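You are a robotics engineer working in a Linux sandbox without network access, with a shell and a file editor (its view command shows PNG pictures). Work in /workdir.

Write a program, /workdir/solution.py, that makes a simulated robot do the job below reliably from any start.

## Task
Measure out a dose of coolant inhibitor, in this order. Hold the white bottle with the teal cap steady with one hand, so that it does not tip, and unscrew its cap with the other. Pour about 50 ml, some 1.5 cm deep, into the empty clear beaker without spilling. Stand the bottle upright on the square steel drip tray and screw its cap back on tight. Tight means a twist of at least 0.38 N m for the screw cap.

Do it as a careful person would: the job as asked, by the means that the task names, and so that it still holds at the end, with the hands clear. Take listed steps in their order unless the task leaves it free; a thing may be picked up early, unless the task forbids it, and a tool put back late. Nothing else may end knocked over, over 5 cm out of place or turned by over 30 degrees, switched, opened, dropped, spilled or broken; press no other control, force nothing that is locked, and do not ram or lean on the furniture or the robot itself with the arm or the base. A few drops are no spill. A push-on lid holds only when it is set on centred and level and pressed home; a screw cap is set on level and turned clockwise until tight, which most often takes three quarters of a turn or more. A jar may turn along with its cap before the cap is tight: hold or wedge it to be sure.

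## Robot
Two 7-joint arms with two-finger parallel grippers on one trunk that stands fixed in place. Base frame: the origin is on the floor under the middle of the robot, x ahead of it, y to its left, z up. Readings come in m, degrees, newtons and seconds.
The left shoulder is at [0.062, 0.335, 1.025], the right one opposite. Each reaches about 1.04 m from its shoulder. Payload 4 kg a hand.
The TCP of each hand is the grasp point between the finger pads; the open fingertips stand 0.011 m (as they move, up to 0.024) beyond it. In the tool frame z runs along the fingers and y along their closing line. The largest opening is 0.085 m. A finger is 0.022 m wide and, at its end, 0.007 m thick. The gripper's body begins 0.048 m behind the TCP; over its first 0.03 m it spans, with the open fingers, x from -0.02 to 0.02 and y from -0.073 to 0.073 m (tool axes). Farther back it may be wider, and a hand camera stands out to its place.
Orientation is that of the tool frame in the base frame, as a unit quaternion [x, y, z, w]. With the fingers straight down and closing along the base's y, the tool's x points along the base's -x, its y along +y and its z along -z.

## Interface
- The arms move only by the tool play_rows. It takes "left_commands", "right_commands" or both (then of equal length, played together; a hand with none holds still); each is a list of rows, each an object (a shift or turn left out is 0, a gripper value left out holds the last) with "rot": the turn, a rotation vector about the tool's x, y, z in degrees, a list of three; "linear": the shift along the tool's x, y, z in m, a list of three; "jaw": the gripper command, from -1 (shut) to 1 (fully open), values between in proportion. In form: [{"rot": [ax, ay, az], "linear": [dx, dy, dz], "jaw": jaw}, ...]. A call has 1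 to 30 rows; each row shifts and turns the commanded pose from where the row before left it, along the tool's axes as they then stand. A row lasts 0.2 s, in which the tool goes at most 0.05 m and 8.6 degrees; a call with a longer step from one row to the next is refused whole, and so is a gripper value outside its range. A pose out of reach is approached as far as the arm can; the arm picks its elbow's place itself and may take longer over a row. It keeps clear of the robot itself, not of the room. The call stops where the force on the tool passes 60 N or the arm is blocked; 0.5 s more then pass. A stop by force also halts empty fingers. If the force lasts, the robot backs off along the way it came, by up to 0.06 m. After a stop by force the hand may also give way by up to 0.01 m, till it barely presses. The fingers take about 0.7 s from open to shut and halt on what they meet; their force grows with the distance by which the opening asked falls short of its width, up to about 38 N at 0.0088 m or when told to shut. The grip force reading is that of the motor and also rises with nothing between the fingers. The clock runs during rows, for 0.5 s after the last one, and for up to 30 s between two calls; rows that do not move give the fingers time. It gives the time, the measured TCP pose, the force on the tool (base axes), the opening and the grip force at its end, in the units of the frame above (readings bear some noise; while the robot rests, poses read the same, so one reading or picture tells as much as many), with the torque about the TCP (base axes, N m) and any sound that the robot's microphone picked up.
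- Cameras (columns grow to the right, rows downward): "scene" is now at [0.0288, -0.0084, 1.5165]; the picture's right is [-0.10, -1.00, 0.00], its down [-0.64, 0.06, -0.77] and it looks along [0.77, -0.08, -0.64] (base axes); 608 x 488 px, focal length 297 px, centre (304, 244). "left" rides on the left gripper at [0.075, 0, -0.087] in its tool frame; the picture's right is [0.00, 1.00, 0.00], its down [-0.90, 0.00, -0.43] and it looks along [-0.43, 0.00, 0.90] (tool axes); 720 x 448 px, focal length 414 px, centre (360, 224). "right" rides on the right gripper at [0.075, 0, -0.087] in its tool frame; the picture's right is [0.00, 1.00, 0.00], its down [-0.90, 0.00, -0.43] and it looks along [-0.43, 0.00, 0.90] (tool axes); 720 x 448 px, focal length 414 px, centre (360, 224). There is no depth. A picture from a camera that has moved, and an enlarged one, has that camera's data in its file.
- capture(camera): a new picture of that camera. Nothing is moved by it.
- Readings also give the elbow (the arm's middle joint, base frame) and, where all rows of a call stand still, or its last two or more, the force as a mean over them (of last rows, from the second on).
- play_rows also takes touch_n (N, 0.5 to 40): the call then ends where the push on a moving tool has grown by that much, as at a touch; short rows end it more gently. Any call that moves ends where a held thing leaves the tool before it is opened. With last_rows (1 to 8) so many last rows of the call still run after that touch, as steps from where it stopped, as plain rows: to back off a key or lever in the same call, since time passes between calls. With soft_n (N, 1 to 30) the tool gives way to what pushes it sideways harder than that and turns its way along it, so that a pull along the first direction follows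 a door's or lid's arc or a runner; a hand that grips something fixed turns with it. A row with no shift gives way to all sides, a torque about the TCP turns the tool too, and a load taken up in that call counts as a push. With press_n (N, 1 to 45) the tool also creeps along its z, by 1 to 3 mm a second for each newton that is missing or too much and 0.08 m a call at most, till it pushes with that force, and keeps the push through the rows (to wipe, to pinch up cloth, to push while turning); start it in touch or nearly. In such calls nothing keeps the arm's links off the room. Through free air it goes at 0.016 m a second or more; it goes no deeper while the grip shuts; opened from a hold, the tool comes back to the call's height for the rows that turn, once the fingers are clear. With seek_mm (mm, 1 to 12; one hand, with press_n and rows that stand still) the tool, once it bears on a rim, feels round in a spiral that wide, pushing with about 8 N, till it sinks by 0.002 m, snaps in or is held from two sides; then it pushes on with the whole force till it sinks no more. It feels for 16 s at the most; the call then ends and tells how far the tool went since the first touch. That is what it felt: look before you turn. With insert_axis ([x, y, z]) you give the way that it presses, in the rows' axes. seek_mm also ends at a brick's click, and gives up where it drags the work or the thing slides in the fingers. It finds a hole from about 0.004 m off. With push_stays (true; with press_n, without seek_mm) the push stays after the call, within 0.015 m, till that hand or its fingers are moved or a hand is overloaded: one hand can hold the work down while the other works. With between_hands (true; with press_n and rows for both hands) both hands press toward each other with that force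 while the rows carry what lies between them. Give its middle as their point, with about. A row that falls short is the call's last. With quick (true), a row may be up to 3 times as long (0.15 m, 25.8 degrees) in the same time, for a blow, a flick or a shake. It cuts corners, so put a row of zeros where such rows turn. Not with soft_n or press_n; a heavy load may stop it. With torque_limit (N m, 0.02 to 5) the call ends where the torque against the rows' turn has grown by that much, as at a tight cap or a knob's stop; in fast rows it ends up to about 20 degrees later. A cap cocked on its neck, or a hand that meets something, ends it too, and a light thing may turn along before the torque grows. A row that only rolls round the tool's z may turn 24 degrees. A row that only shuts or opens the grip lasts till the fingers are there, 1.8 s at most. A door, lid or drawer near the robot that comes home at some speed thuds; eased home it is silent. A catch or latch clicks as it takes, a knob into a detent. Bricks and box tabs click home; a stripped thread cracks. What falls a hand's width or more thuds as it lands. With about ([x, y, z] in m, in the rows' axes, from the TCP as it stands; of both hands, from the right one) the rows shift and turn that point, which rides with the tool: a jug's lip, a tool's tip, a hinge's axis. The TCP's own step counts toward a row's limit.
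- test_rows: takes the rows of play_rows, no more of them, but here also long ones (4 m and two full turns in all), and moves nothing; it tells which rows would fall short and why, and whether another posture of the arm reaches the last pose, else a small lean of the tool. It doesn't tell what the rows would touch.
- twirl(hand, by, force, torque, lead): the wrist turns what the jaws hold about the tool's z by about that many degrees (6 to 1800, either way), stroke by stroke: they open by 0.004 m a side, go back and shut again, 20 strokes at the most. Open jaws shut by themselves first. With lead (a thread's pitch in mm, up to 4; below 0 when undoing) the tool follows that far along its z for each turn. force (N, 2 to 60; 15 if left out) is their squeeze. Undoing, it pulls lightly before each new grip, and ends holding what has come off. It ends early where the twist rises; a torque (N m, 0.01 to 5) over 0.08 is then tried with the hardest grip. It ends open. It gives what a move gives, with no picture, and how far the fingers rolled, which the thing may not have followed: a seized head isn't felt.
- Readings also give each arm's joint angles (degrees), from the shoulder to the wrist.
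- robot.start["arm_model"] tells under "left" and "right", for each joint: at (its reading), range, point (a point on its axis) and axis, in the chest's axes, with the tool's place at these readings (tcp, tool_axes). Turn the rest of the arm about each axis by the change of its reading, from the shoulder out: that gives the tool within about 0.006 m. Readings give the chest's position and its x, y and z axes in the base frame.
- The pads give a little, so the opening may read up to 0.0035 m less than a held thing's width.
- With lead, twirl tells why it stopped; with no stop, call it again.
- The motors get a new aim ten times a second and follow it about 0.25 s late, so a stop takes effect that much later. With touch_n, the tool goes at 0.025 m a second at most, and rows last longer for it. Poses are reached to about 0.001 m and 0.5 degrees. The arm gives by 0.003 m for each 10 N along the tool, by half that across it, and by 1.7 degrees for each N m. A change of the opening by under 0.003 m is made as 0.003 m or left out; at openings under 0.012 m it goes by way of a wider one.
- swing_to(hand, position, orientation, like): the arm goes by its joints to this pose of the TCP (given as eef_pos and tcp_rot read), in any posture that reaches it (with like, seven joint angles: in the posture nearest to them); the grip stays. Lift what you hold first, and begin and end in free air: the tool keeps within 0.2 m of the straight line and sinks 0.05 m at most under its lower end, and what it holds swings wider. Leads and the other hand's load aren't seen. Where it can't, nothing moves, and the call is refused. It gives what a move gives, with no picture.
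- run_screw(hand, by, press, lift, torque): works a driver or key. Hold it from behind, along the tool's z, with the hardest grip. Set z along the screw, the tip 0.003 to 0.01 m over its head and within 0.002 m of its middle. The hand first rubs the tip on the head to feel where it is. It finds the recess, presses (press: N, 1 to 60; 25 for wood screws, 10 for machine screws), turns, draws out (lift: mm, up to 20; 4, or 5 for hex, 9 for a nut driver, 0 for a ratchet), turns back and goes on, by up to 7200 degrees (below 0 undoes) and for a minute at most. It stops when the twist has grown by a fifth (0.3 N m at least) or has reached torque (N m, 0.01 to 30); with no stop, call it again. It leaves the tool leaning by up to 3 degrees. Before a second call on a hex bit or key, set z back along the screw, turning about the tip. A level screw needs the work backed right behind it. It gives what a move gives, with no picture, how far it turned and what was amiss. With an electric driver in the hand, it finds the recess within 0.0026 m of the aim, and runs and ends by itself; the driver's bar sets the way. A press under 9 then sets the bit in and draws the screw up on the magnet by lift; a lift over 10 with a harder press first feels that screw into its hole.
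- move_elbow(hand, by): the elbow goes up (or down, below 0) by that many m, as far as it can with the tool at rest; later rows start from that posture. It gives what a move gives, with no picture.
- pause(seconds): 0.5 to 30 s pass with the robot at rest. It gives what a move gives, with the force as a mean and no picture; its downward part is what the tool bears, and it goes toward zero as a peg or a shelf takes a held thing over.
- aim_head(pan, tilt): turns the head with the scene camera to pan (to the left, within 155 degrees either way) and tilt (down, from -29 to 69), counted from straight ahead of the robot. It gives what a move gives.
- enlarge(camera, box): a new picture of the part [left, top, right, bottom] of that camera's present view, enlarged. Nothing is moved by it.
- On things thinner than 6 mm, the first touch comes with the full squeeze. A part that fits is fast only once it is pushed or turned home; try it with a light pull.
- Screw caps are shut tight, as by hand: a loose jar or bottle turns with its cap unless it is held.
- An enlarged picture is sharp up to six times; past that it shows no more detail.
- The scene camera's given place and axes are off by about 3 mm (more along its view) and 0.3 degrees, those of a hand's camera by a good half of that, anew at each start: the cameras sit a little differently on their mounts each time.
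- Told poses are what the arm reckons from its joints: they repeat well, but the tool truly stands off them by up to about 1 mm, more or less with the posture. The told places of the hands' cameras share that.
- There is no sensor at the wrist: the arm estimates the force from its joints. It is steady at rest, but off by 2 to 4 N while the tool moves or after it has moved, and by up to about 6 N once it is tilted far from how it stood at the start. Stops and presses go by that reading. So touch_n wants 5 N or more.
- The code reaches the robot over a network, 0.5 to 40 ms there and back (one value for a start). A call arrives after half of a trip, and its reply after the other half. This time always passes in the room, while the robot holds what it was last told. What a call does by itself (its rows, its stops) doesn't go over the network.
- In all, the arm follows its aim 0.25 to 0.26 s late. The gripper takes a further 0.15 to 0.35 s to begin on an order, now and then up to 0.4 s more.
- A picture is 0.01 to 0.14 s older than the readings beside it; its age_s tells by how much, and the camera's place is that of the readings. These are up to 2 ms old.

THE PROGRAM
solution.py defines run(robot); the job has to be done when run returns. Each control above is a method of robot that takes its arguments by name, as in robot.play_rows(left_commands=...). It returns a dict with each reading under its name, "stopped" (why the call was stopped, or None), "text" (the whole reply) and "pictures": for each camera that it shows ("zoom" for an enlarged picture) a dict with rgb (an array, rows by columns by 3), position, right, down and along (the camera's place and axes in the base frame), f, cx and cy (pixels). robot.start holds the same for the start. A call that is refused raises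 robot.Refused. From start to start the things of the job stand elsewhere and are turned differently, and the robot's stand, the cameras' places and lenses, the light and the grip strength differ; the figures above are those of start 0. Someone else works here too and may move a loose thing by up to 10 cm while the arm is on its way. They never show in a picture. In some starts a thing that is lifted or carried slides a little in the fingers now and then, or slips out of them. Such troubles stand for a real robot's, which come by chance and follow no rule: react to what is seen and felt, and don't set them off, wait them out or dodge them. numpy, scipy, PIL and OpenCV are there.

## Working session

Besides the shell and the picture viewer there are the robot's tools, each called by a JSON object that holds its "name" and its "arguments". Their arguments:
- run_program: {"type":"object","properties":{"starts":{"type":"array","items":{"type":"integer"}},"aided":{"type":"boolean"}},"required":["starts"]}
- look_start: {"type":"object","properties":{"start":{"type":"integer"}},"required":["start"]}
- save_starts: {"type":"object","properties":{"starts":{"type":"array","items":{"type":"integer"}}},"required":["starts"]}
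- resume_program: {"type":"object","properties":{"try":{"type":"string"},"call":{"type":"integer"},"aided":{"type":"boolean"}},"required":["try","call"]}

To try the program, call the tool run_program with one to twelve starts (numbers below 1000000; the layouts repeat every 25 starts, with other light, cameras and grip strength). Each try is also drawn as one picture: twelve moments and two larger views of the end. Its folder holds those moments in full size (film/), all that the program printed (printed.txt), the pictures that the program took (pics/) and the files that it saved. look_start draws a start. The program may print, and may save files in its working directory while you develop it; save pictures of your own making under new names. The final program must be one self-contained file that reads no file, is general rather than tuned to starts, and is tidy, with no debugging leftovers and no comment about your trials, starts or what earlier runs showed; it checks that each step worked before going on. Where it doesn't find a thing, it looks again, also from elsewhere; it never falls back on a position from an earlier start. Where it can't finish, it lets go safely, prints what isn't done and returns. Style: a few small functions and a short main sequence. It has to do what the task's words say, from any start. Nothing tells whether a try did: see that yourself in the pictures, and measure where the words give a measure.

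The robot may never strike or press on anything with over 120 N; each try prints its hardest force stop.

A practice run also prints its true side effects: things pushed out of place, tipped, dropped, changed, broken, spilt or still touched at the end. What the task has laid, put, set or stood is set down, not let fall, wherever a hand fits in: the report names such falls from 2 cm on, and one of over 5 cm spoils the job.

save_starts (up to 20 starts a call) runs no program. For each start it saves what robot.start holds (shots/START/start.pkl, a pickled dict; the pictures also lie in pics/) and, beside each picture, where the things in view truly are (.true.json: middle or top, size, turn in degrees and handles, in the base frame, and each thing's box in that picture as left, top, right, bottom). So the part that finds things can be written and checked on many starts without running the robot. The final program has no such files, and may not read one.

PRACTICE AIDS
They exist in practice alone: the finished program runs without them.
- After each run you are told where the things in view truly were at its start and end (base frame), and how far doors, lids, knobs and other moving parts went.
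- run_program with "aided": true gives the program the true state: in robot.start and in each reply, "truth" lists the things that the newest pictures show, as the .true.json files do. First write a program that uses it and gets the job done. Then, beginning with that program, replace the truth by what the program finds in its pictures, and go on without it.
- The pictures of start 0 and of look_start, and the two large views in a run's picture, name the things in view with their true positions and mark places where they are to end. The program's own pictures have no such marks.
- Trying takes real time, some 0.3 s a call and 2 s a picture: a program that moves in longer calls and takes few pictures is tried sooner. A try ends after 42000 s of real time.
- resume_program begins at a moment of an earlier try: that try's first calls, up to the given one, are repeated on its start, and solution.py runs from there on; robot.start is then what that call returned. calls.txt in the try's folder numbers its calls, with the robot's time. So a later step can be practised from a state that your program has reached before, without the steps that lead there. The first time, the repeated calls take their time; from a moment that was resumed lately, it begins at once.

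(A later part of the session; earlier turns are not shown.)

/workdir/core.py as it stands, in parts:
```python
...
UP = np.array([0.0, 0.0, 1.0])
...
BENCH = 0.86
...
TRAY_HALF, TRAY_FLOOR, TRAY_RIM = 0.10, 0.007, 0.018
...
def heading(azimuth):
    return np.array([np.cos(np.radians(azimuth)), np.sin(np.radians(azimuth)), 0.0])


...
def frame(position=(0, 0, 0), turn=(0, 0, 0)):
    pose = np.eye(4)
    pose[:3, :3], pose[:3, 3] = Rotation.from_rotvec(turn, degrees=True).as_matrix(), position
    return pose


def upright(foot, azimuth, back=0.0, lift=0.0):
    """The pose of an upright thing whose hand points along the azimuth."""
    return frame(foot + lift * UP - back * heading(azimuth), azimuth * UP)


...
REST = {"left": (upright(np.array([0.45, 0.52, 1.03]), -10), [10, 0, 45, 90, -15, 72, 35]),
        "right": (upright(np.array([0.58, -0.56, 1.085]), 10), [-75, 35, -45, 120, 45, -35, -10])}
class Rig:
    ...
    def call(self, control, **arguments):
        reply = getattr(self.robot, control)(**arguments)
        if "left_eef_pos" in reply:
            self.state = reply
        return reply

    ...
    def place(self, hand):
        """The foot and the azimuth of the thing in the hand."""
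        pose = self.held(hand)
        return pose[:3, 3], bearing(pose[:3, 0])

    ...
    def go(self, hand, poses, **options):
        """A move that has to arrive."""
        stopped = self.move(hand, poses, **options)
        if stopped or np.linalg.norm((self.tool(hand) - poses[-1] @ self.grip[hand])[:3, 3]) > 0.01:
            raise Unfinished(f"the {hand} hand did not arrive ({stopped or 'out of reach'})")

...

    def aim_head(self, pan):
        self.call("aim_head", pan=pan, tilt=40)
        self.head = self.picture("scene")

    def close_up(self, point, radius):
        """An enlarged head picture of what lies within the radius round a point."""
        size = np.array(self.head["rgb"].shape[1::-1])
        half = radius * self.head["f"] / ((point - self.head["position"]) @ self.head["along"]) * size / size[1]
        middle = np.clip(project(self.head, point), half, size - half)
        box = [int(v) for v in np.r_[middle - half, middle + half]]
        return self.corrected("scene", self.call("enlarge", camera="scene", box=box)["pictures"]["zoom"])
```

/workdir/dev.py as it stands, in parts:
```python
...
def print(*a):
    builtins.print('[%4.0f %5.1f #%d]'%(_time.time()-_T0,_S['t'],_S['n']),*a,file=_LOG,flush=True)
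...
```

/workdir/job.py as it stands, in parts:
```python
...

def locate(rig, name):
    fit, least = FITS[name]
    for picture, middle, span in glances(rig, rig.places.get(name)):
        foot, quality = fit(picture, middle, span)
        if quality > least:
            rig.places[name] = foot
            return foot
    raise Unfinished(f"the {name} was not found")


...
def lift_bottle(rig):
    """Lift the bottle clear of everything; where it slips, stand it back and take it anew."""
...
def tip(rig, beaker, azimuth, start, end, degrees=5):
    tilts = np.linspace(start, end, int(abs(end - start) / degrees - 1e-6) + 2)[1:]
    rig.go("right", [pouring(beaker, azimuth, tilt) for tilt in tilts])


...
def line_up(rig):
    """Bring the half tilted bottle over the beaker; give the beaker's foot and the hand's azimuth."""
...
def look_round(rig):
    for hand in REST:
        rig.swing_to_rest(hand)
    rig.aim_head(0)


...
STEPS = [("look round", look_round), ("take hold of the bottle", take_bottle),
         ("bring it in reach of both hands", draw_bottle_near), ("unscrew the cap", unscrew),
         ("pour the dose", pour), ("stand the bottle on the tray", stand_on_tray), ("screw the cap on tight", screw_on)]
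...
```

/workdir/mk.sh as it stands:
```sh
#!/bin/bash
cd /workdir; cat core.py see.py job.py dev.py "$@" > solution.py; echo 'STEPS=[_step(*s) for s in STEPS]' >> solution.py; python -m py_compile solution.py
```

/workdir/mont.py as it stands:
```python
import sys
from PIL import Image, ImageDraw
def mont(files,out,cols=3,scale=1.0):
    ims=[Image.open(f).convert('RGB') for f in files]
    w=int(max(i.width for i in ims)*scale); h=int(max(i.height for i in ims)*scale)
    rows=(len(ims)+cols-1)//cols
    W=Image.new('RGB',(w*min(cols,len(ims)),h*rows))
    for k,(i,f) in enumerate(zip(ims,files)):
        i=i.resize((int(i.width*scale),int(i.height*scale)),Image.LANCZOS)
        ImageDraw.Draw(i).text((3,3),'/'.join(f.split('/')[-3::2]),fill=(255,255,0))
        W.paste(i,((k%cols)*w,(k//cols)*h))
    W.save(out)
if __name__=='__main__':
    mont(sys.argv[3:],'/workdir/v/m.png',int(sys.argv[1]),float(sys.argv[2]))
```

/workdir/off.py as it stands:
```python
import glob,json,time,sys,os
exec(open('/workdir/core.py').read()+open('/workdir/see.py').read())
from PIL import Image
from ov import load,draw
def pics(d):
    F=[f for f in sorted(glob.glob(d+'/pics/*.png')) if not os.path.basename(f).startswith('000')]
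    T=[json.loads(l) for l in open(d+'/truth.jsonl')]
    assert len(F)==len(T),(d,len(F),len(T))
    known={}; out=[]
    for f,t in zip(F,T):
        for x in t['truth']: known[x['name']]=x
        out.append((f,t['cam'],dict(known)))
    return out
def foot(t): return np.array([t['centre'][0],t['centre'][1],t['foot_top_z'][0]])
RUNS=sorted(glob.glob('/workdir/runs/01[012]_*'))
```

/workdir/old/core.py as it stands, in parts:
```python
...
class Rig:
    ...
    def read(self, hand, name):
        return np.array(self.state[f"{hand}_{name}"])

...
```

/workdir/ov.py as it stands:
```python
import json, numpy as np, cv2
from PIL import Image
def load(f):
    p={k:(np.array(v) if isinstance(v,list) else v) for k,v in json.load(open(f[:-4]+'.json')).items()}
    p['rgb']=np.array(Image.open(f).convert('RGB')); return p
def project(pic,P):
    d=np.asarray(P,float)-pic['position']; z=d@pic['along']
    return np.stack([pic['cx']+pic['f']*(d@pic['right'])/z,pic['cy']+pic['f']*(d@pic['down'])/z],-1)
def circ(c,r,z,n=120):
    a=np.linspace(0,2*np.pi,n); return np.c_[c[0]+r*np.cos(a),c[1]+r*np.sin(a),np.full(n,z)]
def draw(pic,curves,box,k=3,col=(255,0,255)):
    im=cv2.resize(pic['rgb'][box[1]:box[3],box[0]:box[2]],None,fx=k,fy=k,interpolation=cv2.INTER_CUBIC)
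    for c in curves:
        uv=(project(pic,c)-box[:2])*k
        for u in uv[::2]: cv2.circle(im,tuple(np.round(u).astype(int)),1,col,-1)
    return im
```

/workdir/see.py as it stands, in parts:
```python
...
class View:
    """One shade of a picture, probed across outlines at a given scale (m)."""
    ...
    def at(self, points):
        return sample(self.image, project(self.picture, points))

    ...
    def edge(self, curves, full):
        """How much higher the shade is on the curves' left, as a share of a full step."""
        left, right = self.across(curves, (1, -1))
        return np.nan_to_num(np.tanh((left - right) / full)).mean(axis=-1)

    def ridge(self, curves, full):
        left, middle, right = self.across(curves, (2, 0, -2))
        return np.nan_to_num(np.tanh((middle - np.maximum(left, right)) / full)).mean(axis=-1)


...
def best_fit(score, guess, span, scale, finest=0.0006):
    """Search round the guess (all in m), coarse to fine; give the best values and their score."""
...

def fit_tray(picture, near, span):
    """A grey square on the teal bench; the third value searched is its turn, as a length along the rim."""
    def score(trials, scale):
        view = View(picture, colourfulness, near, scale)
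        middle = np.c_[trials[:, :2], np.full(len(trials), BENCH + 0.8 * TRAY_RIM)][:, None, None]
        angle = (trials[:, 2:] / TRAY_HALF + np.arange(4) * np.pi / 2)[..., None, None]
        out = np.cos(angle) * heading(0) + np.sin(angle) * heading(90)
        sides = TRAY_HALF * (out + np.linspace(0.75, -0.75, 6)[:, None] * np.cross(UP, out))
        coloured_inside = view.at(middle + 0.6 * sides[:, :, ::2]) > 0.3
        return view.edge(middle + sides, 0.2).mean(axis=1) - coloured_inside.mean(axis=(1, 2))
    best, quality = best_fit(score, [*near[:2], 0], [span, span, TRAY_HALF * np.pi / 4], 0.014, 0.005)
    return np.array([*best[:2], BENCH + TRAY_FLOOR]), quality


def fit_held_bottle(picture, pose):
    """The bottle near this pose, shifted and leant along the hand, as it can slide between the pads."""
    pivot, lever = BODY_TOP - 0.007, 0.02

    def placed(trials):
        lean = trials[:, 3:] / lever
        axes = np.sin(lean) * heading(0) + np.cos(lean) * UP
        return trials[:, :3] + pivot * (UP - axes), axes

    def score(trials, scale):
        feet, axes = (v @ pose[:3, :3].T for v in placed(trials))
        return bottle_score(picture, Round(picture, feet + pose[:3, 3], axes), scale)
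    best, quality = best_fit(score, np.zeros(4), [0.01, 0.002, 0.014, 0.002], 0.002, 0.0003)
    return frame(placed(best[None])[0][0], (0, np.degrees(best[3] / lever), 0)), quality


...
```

View /workdir/runs/013_start0/film.png

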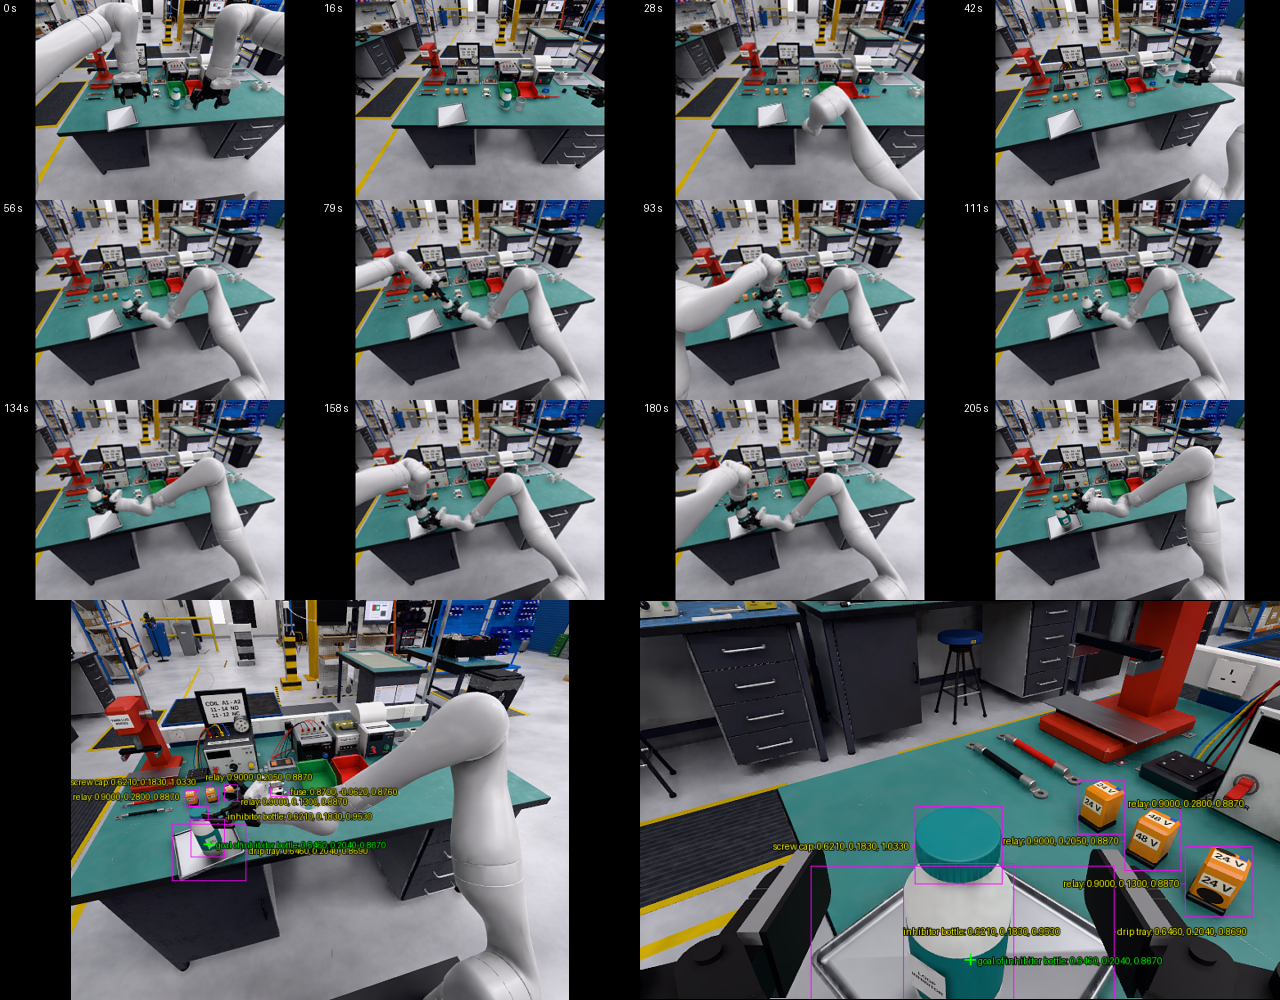

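```bash
cd /workdir && cut -c1-200 runs/013_start6/log.txt | grep -v "fit_bottle"; grep -A1 -E "twist|seat|fit_neck|trim|tray" runs/013_start1/log.txt | cut -c1-200 | tail -32
```

```text
[   0   0.0 #0] == look round
[  22  16.9 #4] == take hold of the bottle
[  24  16.9 #6] fit_beaker [763.0, -399.0, 860.0] q0.99 moved  err [-4.3, 2.0, 0.0]
[  25  16.9 #8] way_in 25
[  40  26.9 #18] close_in True r [741.2, -202.6, 860.8] az25.0 F[4.0, -0.1, -1.8] T[0.04, 0.22, 0.0] w0.0662 q[-15, 55, -22, 114, 26, -60, 10]
[  40  26.9 #18] == bring it in reach of both hands
[  49  30.6 #22] fit_held_bottle q0.29
[  49  30.6 #22] grip_is_good False slide [0.1, 0.1, -0.1] lean 0.0 err [-6.1, -1.1, 61.4]
[  51  31.9 #23]    ! play_rows stopped in row 3 (right hand): the force on the tool changed by as much as was asked; the commanded pose now l []
[  51  31.9 #23] lower True dz 62.1
[  57  35.0 #26] fit_beaker [858.0, -293.0, 860.0] q0.00 moved [95.8, 105.7, 0.0] err [91.4, 107.7, 0.0]
[  74  41.3 #34] fit_beaker [762.0, -400.0, 860.0] q0.99 moved  err [-4.7, 1.0, 0.0]
[  76  41.3 #36] way_in 25
[  97  52.0 #46] close_in True r [746.6, -199.4, 861.5] az24.8 F[3.3, -0.4, 1.4] T[0.12, 0.41, 0.07] w0.0662 q[-12, 54, -18, 113, 26, -61, 7]
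[ 119  58.2 #53] fit_beaker [871.0, -480.0, 860.0] q-0.02 moved [108.4, -79.9, 0.0] err [103.7, -78.9, 0.0]
[ 144  65.3 #61] fit_beaker [762.0, -400.0, 860.0] q0.99 moved  err [-4.6, 1.0, 0.0]
[ 146  65.3 #63] way_in 45
[ 178  78.0 #69]    ! play_rows stopped in row 7 (right hand): the force on the tool changed by as much as was asked; the commanded pose now l []
[ 178  78.0 #69] lower True dz 1.2
[ 193  82.4 #74] close_in True r [669.7, 10.4, 860.0] az45.0 F[3.6, -0.9, 0.4] T[-0.05, 0.4, 0.39] w0.0662 q[1, 56, -24, 112, 28, -58, 11]
[ 193  82.4 #74] == unscrew the cap
[ 193  82.4 #75] stroke_ends [-76.  20.]
[ 204  87.3 #77] fit_cap [671.0, 10.0, 863.0] q0.77 moved [1.2, -0.8, 3.2] err [-0.0, -0.5, 3.2]
[ 212  90.8 #79] fit_cap [672.0, 9.0, 862.0] q0.88 moved [2.0, -1.2, 2.2] err [0.7, -0.8, 2.2]
[ 212  90.8 #79] sight_cap [671.2, 9.0, 860.0] camerr [1.3, -0.6, -2.3]
[ 230  97.4 #83] twist l [671.8, 8.8, 860.4] az19.6 F[-1.1, 2.9, -0.9] T[-0.27, -0.16, -0.22] w0.0464 q[45, 42, 13, 55, 17, 67, -60] | R F[1.2, -1.6, -1.7] T[0.39, 0.04, 0.21]
          cap-b [0.0, 0.0, 1.0] yaw -161.0/103.0 tilt 0/0 bz 0.86
[ 252 106.7 #88] twist l [671.0, 9.1, 861.4] az20.2 F[-1.8, 0.1, -2.9] T[-0.25, 0.0, -0.22] w0.0464 q[45, 42, 14, 55, 16, 67, -60] | R F[3.2, 0.0, -0.7] T[0.05, 0.13, 0.35]
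          cap-b [1.0, 1.0, 3.0] yaw -64.0/103.0 tilt 1/1 bz 0.86
[ 279 116.3 #93] twist l [671.4, 8.2, 863.5] az19.6 F[-2.1, 1.0, 0.5] T[-0.32, -0.23, -0.33] w0.0468 q[45, 42, 15, 55, 16, 67, -59] | R F[2.8, 0.0, -1.0] T[0.12, 0.41, 0.19]
          cap-b [0.0, -1.0, 5.0] yaw 31.0/103.0 tilt 1/0 bz 0.86
[ 307 126.1 #98] twist l [670.0, 8.9, 865.2] az19.8 F[-1.0, 1.1, 0.6] T[-0.18, -0.26, -0.32] w0.0464 q[46, 42, 15, 54, 15, 68, -59] | R F[2.8, -0.7, -0.8] T[0.14, 0.36, 0.34]
          cap-b [0.0, 0.0, 6.0] yaw 127.0/103.0 tilt 0/0 bz 0.86
[ 318 130.5 #102] fit_cap [616.0, -10.0, 896.0] q0.87 moved [1.6, 0.4, 0.6] err [0.8, -0.5, 0.4]
[ 318 130.5 #102] fit_neck [672.0, 9.0, 860.0] q0.97 moved [0.8, 0.3, 0.0] err [0.9, -0.7, 0.0]
[ 332 135.8 #103] == dry pour
[ 351 140.9 #110] fit_beaker [763.0, -400.0, 860.0] q0.59 moved [0.4, 0.0, 0.0] err [-4.1, 1.0, 0.0]
[ 370 146.4 #114] fit_neck [755.0, -429.0, 985.0] q0.92 moved [-8.1, 2.6, 0.0] err [-8.9, 3.9, 0.1]
[ 370 146.4 #114] trim_head [-1.9, -0.8, -3.0]
[ 376 148.9 #116] fit_beaker [769.0, -401.0, 860.0] q0.98 moved [5.6, -0.9, 0.0] err [1.5, 0.2, 0.0]
[ 376 148.9 #116] line_up az 0 r [763.0, -536.0, 996.9] az0.0 F[3.7, 1.8, -4.4] T[0.01, 0.23, -0.52] w0.0662 q[-17, 38, 2, 111, 16, -53, 31]
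[ 381 151.1 #117] == stand the bottle on the tray
[ 381 151.1 #118] fit_tray [679.0, 171.0, 867.0] q0.73 moved  err [3.2, -2.0, 7.0]
[ 382 151.1 #119] way_in 55
[ 396 158.0 #121] fit_tray [677.0, 170.0, 867.0] q0.80 moved [-2.6, -0.9, 0.0] err [0.6, -2.8, 7.0]
[ 412 164.7 #127]    ! play_rows stopped in row 6 (right hand): the force on the tool changed by as much as was asked; the commanded pose now l []
[ 412 164.7 #127] lower True dz 1.6
[ 422 168.5 #132] close_in True r [651.4, 148.9, 867.3] az54.9 F[2.8, -1.5, 1.3] T[-0.07, 0.55, 0.5] w0.0662 q[11, 59, -28, 100, 29, -48, 10]
[ 422 168.5 #132] == screw the cap on tight
[ 423 168.5 #133] stroke_ends [-66.  30.]
[ 439 173.7 #136] fit_cap [597.0, 118.0, 902.0] q0.83 moved [-2.3, -0.4, 0.0] err [1.1, -0.5, 0.3]
[ 439 173.7 #136] fit_neck [655.0, 150.0, 867.0] q0.95 moved [3.4, 0.9, 0.0] err [0.8, -0.2, -1.0]
[ 452 178.7 #138]    ! play_rows stopped in row 13 (left hand): the force on the tool changed by as much as was asked; the commanded pose now l []
[ 455 179.8 #140] seat_cap l [654.5, 149.1, 870.0] az30.2 F[-1.0, 0.9, 0.2] T[-0.32, -0.15, -0.22] w0.0680 q[37, 32, 14, 72, 20, 61, -64] | R F[2.4, -0.7, 1.9] T[-0.25, 0.61, 0.25]
          cap-b [0.0, 0.0, 3.0] yaw 134.0/114.0 tilt 0/0 bz 0.868
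[ 479 188.5 #144] twist l [655.0, 149.5, 869.4] az-65.7 F[-1.6, -2.7, -0.1] T[-0.26, -0.11, -0.07] w0.0464 q[-14, 36, -34, 70, -5, 60, 57] | R F[4.8, 2.0, 1.6] T[-0.21, 0.67, 0.43]
          cap-b [0.0, 0.0, 2.0] yaw 38.0/114.0 tilt 0/0 bz 0.868
[ 508 200.6 #149] twist l [653.6, 149.2, 868.4] az-65.2 F[-0.3, -2.7, 0.0] T[-0.16, -0.08, -0.12] w0.0464 q[-14, 36, -33, 70, -6, 60, 56] | R F[3.3, 1.6, 1.4] T[-0.17, 0.68, 0.24]
          cap-b [0.0, 1.0, 1.0] yaw -58.0/114.0 tilt 0/0 bz 0.868
[ 538 213.1 #153]    ! play_rows stopped in row 26 (left hand): the torque grew by the amount asked; the commanded pose is now the measured one []
[ 539 213.1 #154] twist l [655.8, 149.5, 867.5] az-59.0 F[-1.3, -0.7, 1.2] T[0.04, 0.01, 0.17] w0.0468 q[-5, 31, -16, 75, -18, 57, 59] | R F[2.1, -1.7, -1.0] T[0.09, 0.33, 0.01]
          cap-b [0.0, 0.0, -0.0] yaw -147.0/103.0 tilt 0/0 bz 0.868
[ 555 220.2 #158]    ! play_rows stopped in row 3 (left hand): the torque grew by the amount asked; the commanded pose is now the measured one []
[ 556 220.2 #159] twist l [655.2, 148.1, 868.2] az28.9 F[-1.1, -0.6, -0.5] T[-0.23, -0.35, 0.07] w0.0464 q[50, 34, 36, 74, 4, 58, -52] | R F[2.3, -0.9, -2.0] T[0.22, 0.23, 0.15]
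          cap-b [0.0, 0.0, 1.0] yaw -149.0/102.0 tilt 1/1 bz 0.868
          cap-b [0.0, 0.0, 5.0] yaw -164.0/-92.0 tilt 0/0 bz 0.86
[ 171  71.2 #41] twist l [670.3, -34.9, 864.6] az16.8 F[1.2, 1.1, 1.9] T[-0.05, 0.21, 0.12] w0.0467 q[45, 45, 9, 48, 19, 71, -60] | R F[4.3, 4.7, -0.9] T[-0.06, 0.01, 0.0]
          cap-b [1.0, 0.0, 5.0] yaw -68.0/-92.0 tilt 1/1 bz 0.86
--
[ 182  75.2 #45] fit_neck [671.0, -34.0, 860.0] q0.93 moved [0.8, 0.6, 0.0] err [1.2, -0.7, 0.0]
[ 195  80.8 #46] == dry pour
--
[ 246  97.7 #64] fit_neck [674.0, -235.0, 987.0] q0.86 moved [3.0, -4.4, 0.0] err [4.0, -3.3, 0.6]
[ 246  97.7 #64] trim_head [-0.1, -3.4, 1.7]
[ 252 100.2 #66] fit_beaker [667.0, -196.0, 860.0] q0.99 moved [-2.1, 3.9, 0.0] err [2.4, 0.1, 0.0]
--
[ 257 102.4 #67] == stand the bottle on the tray
[ 259 102.4 #69] fit_tray [826.0, -311.0, 867.0] q0.53 moved  err [144.0, -588.6, 7.0]
[ 260 102.4 #70] fit_tray [685.0, 278.0, 867.0] q0.97 moved  err [3.2, 0.4, 7.0]
[ 261 102.4 #71] way_in 60
[ 279 109.1 #73] fit_tray [683.0, 279.0, 867.0] q0.89 moved [-2.6, 0.9, 0.0] err [0.6, 1.3, 7.0]
[ 299 115.4 #79]    ! play_rows stopped in row 7 (right hand): the force on the tool changed by as much as was asked; the commanded pose now l []
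--
[ 323 124.0 #88] fit_neck [661.0, 255.0, 867.0] q0.92 moved [0.5, 0.5, 0.0] err [0.0, 0.1, -1.0]
[ 337 129.0 #90]    ! play_rows stopped in row 13 (left hand): the force on the tool changed by as much as was asked; the commanded pose now l []
[ 341 130.2 #92] seat_cap l [660.2, 254.9, 871.1] az40.7 F[1.2, 0.5, 2.1] T[-0.07, 0.2, -0.03] w0.0685 q[29, 30, 15, 76, 21, 60, -66] | R F[2.4, 3.6, -1.3] T[-0.03, 0.05, 0.17]
          cap-b [0.0, 0.0, 3.0] yaw -44.0/-68.0 tilt 0/0 bz 0.868
[ 371 139.4 #96] twist l [661.7, 254.1, 869.4] az-55.6 F[0.6, -0.4, 2.0] T[-0.01, 0.08, 0.22] w0.0464 q[-25, 34, -33, 74, -8, 59, 58] | R F[2.8, 4.2, -0.8] T[-0.14, 0.09, 0.19]
          cap-b [0.0, 1.0, 3.0] yaw -140.0/-68.0 tilt 0/0 bz 0.868
[ 403 152.2 #101] twist l [661.0, 255.3, 868.6] az-56.0 F[1.8, -0.4, 1.7] T[-0.14, 0.11, -0.11] w0.0464 q[-19, 32, -21, 74, -17, 60, 65] | R F[2.3, 5.7, 0.5] T[-0.13, 0.2, 0.22]
          cap-b [0.0, 0.0, 1.0] yaw 124.0/-68.0 tilt 0/0 bz 0.868
--
[ 435 164.4 #106] twist l [661.9, 255.0, 867.1] az-35.6 F[1.5, 0.7, 0.7] T[0.02, 0.12, -0.26] w0.0464 q[-6, 24, -5, 85, -22, 48, 49] | R F[2.1, 2.8, -0.5] T[-0.14, -0.03, 0.39]
          cap-b [0.0, 1.0, 1.0] yaw 48.0/-69.0 tilt 1/1 bz 0.868
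--
[ 454 171.5 #111] twist l [662.3, 254.2, 867.7] az35.3 F[2.1, -0.6, 1.6] T[0.1, 0.22, 0.46] w0.0464 q[46, 32, 44, 80, -1, 54, -45] | R F[3.6, 3.1, -1.5] T[0.02, 0.05, -0.02]
          cap-b [0.0, 0.0, 1.0] yaw 42.0/-71.0 tilt 0/0 bz 0.868
```

```bash
cd /workdir && ls runs/013_start0/pics | tr '\n' ' ' | sed 's/[0-9]*_[a-z]*.json//g'; python mont.py 4 0.7 runs/013_start0/pics/09[1236]_zoom.png runs/013_start0/pics/08[379]_zoom.png runs/013_start1/pics/069_zoom.png
```

```text
 000_left.png  000_right.png  000_scene.png  006_scene.png  007_zoom.png  008_zoom.png  009_zoom.png  013_right.png  015_right.png  017_right.png  019_right.png  022_right.png  024_right.png  026_right.png  029_right.png  030_zoom.png  031_zoom.png  032_zoom.png  033_zoom.png  037_scene.png  038_zoom.png  039_zoom.png  040_scene.png  045_right.png  047_right.png  053_right.png  055_right.png  059_left.png  061_left.png  066_left.png  072_left.png  079_left.png  085_left.png  090_left.png  094_right.png  096_right.png  099_right.png  100_zoom.png  103_right.png  104_zoom.png  107_zoom.png  109_zoom.png  110_zoom.png  111_zoom.png  115_zoom.png  117_right.png  119_right.png  125_right.png  127_right.png  132_left.png  136_left.png  141_left.png  147_left.png  153_left.png  159_left.png Traceback (most recent call last):
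  File "/workdir/mont.py", line 14, in <module>
    mont(sys.argv[3:],'/workdir/v/m.png',int(sys.argv[1]),float(sys.argv[2]))
    ~~~~^^^^^^^^^^^^^^^^^^^^^^^^^^^^^^^^^^^^^^^^^^^^^^^^^^^^^^^^^^^^^^^^^^^^^
  File "/workdir/mont.py", line 4, in mont
    ims=[Image.open(f).convert('RGB') for f in files]
         ~~~~~~~~~~^^^
    fp = builtins.open(filename, "rb")
FileNotFoundError: [Errno 2] No such file or directory: 'runs/013_start0/pics/09[1236]_zoom.png'
```

View /workdir/v/m.png

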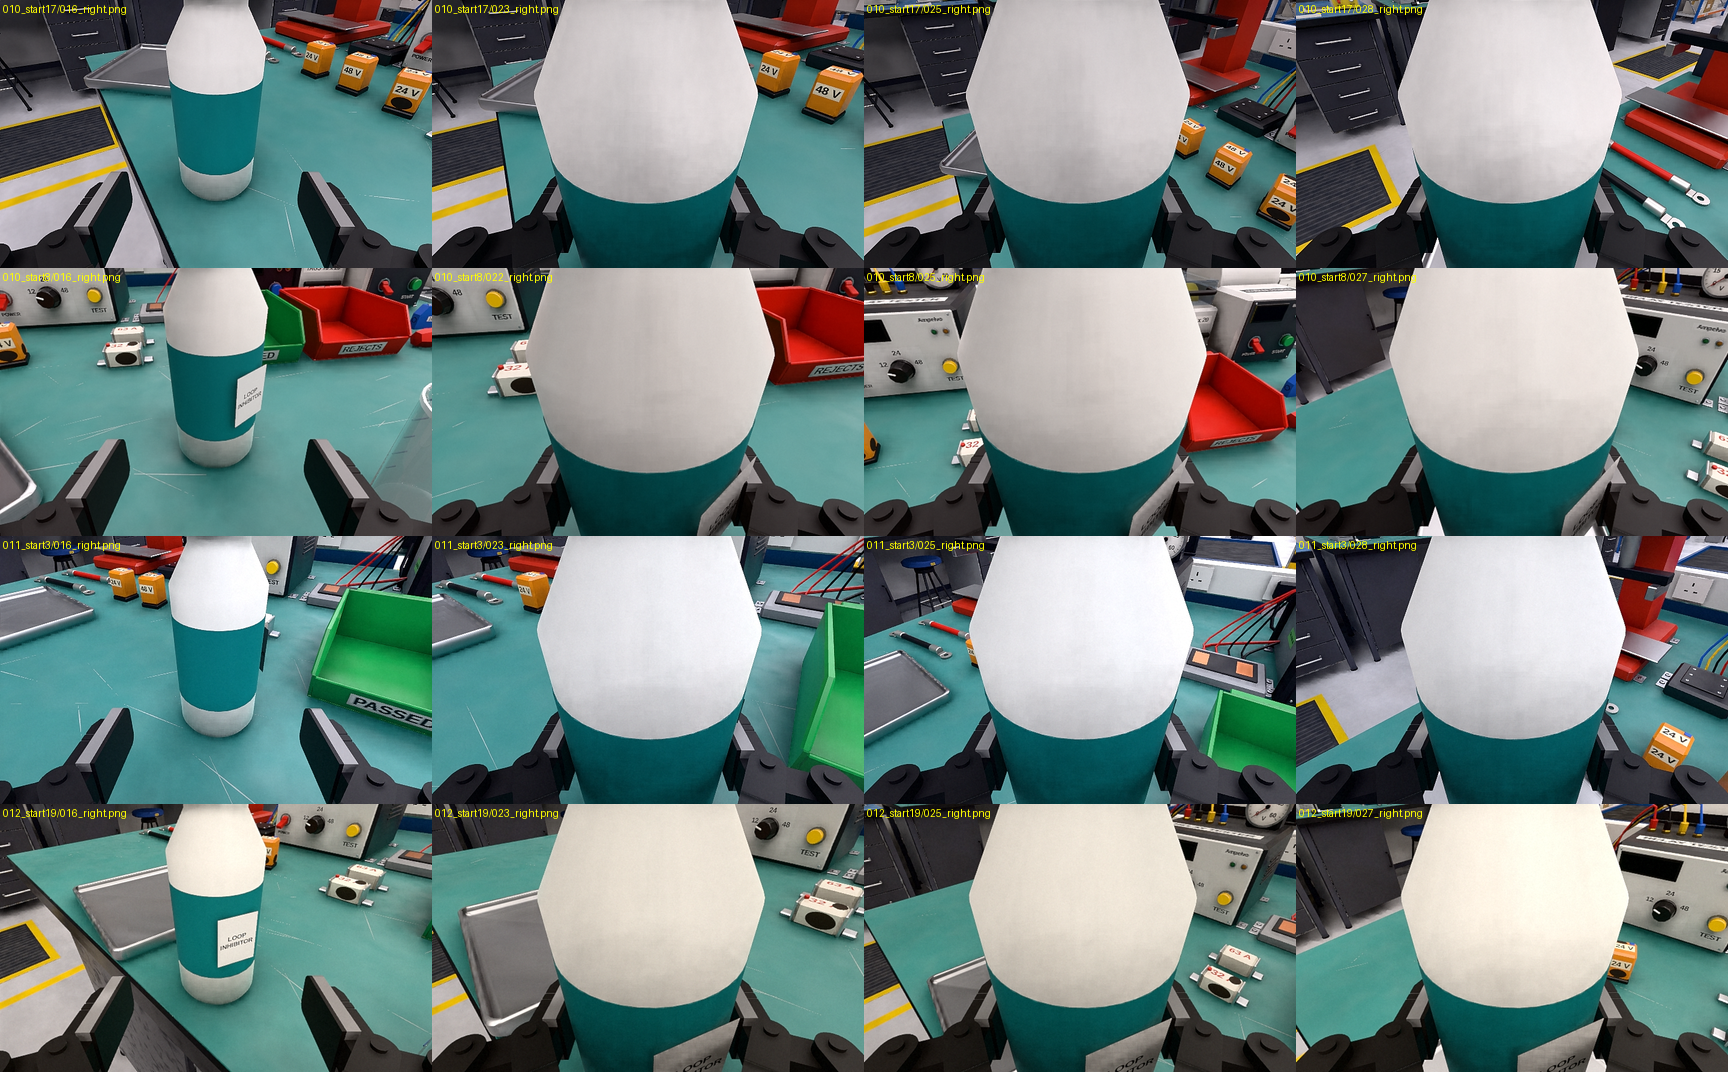

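```bash
cd /workdir && head -30 runs/013_start0/calls.txt | cut -c1-150; python mont.py 4 0.7 runs/013_start0/pics/{100,104,107,109,110,111,115}_zoom.png runs/013_start0/pics/040_scene.png
```

```text
1 5.1 s swing_to
2 15.4 s swing_to
3 16.4 s aim_head
4 16.5 s capture
5 16.5 s enlarge
6 16.8 s enlarge
7 17.1 s enlarge
8 17.4 s test_rows
9 21.9 s play_rows
10 21.9 s capture
11 24.5 s play_rows
12 24.5 s capture
13 25.5 s play_rows
14 25.5 s capture
15 26.6 s play_rows
16 26.6 s capture
17 28.3 s play_rows
18 28.3 s capture
19 30.2 s play_rows
20 30.2 s capture
21 32.0 s play_rows
22 32.1 s capture
23 33.8 s play_rows
24 33.8 s capture
25 33.9 s enlarge
26 34.1 s enlarge
27 34.4 s enlarge
28 34.7 s enlarge
29 40.7 s play_rows
30 41.9 s aim_head
```

View /workdir/v/m.png

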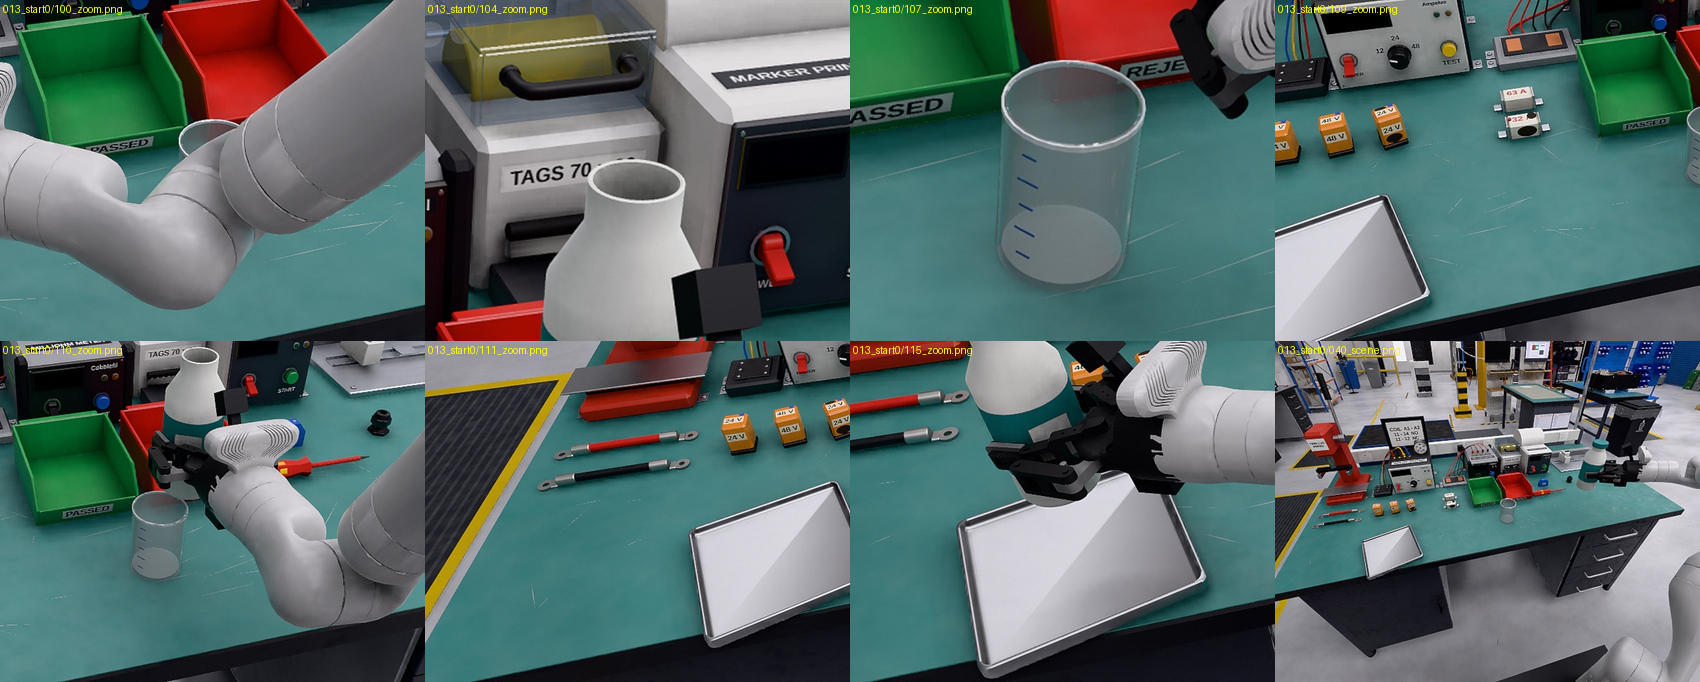

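```bash
cd /workdir && python - <<'E'
s=open('see.py').read()
a=s.index('def fit_tray'); b=s.index('def fit_held_bottle')
s=s[:a]+'''def fit_tray(picture, near, span):
    """A grey square with a bright rim; the third value searched is its turn, as a length along the rim."""
    def square(trials, half, height):
        middle = np.c_[trials[:, :2], np.full(len(trials), BENCH + height)][:, None, None]
        angle = (trials[:, 2:] / TRAY_HALF + np.arange(4) * np.pi / 2)[..., None, None]
        out = np.cos(angle) * heading(0) + np.sin(angle) * heading(90)
        return middle + half * (out + np.linspace(0.75, -0.75, 6)[:, None] * np.cross(UP, out))

    def grey(trials, scale):
        view = View(picture, colourfulness, near, scale)
        coloured_inside = view.at(square(trials, 0.6 * TRAY_HALF, TRAY_FLOOR)[:, :, ::2]) > 0.3
        return view.edge(square(trials, TRAY_HALF, 0.8 * TRAY_RIM), 0.2).mean(axis=1) - coloured_inside.mean(axis=(1, 2))

    def rim(trials, scale):
        return View(picture, whiteness, near, 0.001).ridge(square(trials, TRAY_HALF - RIMIN, TRAY_RIM), 0.1).mean(axis=1)
    rough, greyness = best_fit(grey, [*near[:2], 0], [span, span, TRAY_HALF * np.pi / 4], 0.014, 0.005)
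    best, sharpness = best_fit(rim, rough, [0.008, 0.008, 0.006], 0.001, 0.002)
    return np.array([*best[:2], BENCH + TRAY_FLOOR]), (greyness, sharpness)


'''+s[b:]
open('see.py','w').write(s)
E
cat > t3.py <<'E'
from off import *
import off
for off.RIMIN in (0.0,0.001,0.002,0.003):
    out=[]
    for d in RUNS[::2]:
        P=pics(d); T=P[4][2]['drip tray']; tt=np.array(T.get('centre',T.get('top')))
        i=0 if tt[1]>.19 else 1
        r=fit_tray(load(P[1+i][0]),tt*[1,1,0]+[0.02,0.02,BENCH],0.05); out.append('%.2f/%.2f'%r[1])
    print(off.RIMIN,' '.join(out))
    print('  ',[(np.round(r[0][:2],3).tolist(),np.round(r[1],2).tolist()) for r in [fit_tray(load('runs/013_start0/pics/%d_zoom.png'%n),np.array([.72,y,BENCH]),.25) for n,y in ((109,0),(110,-.38),(111,.38),(115,.2),(100,-.3))]])
E
python t3.py
```

```text
0.0 0.98/0.09 0.95/0.37 0.93/0.17 0.91/0.26 0.73/0.38 0.97/0.21 0.78/0.41 0.91/0.38 0.97/0.19 0.78/0.40 0.77/0.06 0.98/0.14 0.97/0.25
   [([0.638, 0.208], [0.53, 0.33]), ([0.875, -0.466], [0.47, -0.07]), ([0.64, 0.203], [0.65, 0.4]), ([0.646, 0.204], [0.71, 0.22]), ([0.771, -0.395], [0.42, -0.0])]
0.001 0.98/0.08 0.95/0.72 0.93/0.14 0.91/0.07 0.73/0.19 0.97/0.54 0.78/0.30 0.91/0.30 0.97/0.37 0.78/0.26 0.77/0.96 0.98/-0.00 0.97/0.20
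   [([0.639, 0.208], [0.53, 0.29]), ([0.875, -0.457], [0.47, -0.05]), ([0.64, 0.203], [0.65, 0.27]), ([0.644, 0.205], [0.71, 0.17]), ([0.77, -0.396], [0.42, -0.01])]
0.002 0.98/0.60 0.95/0.99 0.93/0.65 0.91/-0.00 0.73/0.87 0.97/1.00 0.78/0.42 0.91/0.20 0.97/0.93 0.78/0.57 0.77/0.96 0.98/0.45 0.97/0.13
   [([0.642, 0.207], [0.53, 0.58]), ([0.878, -0.46], [0.47, -0.05]), ([0.643, 0.206], [0.65, 0.73]), ([0.642, 0.205], [0.71, 0.31]), ([0.761, -0.395], [0.42, -0.0])]
0.003 0.98/0.59 0.95/0.40 0.93/0.58 0.91/0.66 0.73/0.87 0.97/0.73 0.78/0.87 0.91/0.92 0.97/1.00 0.78/0.87 0.77/0.36 0.98/0.64 0.97/0.18
   [([0.642, 0.206], [0.53, 0.58]), ([0.876, -0.47], [0.47, -0.09]), ([0.642, 0.206], [0.65, 0.79]), ([0.641, 0.206], [0.71, 0.76]), ([0.761, -0.394], [0.42, 0.01])]
```

```bash
cd /workdir && python - <<'E'
s=open('see.py').read()
a=s.index('def fit_tray'); b=s.index('def fit_held_bottle')
s=s[:a]+'''def fit_tray(picture, near, span):
    """A grey square on the teal bench; the third value searched is its turn, as a length along the rim."""
    def square(trials, half):
        middle = np.c_[trials[:, :2], np.full(len(trials), BENCH + 0.8 * TRAY_RIM)][:, None, None]
        angle = (trials[:, 2:] / TRAY_HALF + np.arange(4) * np.pi / 2)[..., None, None]
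        out = np.cos(angle) * heading(0) + np.sin(angle) * heading(90)
        return middle + half * (out + np.linspace(0.75, -0.75, 6)[:, None] * np.cross(UP, out))

    def score(trials, scale):
        view = View(picture, colourfulness, near, scale)
        coloured_inside = view.at(square(trials, 0.6 * TRAY_HALF)[:, :, ::2]) > 0.3
        return view.edge(square(trials, TRAY_HALF), 0.2).mean(axis=1) - coloured_inside.mean(axis=(1, 2))
    best, quality = best_fit(score, [*near[:2], 0], [span, span, TRAY_HALF * np.pi / 4], 0.014, 0.005)
    return np.array([*best[:2], BENCH + TRAY_FLOOR]), quality


'''+s[b:]
open('see.py','w').write(s)
s=open('job.py').read()
a=s.index('FITS = '); b=s.index('def locate')
s=s[:a]+'''FITS = {"bottle": (fit_bottle, 0.6), "beaker": (fit_beaker, 0.4), "tray": (fit_tray, 0.5)}
TILES = [np.array([0.72, y, BENCH]) for y in (0.0, -0.38, 0.38, -0.19, 0.19)]


def glances(rig, near):
    """Pictures to search, each with the middle and the span of its search; the later ones from elsewhere."""
    if near is not None:
        yield rig.close_up(near + 0.06 * UP, 0.2), near, 0.11
        foot, azimuth = rig.place("right")
        rig.go("right", [upright(foot, azimuth, lift=max(BENCH + 0.2 - foot[2], 0)), REST["right"][0]], step=0.025)
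    for tile in TILES:
        yield rig.close_up(tile + 0.06 * UP, 0.22), tile, 0.25
    for aside in (30, 60):
        rig.go("right", [REST["right"][0] @ frame(turn=aside * UP)])
        picture = rig.picture("right")
        for tile in TILES[:3]:
            yield picture, tile, 0.25


'''+s[b:]
s=s.replace('''    rig.aim_head(0)
''','''    rig.call("aim_head", pan=0, tilt=40)
    rig.head = rig.picture("scene")
    locate(rig, "tray")
''')
open('job.py','w').write(s)
s=open('core.py').read()
a=s.index('    def aim_head'); b=s.index('    def close_up')
s=s[:a]+s[b:]
open('core.py','w').write(s)
E
cat > dry.py <<'E'
def pour(rig):
    lift_bottle(rig)
    beaker, azimuth = line_up(rig)
    tip(rig, beaker, azimuth, 40, 0)
STEPS[4]=('dry pour',pour)
E
./mk.sh
```

```text
(no output)
```

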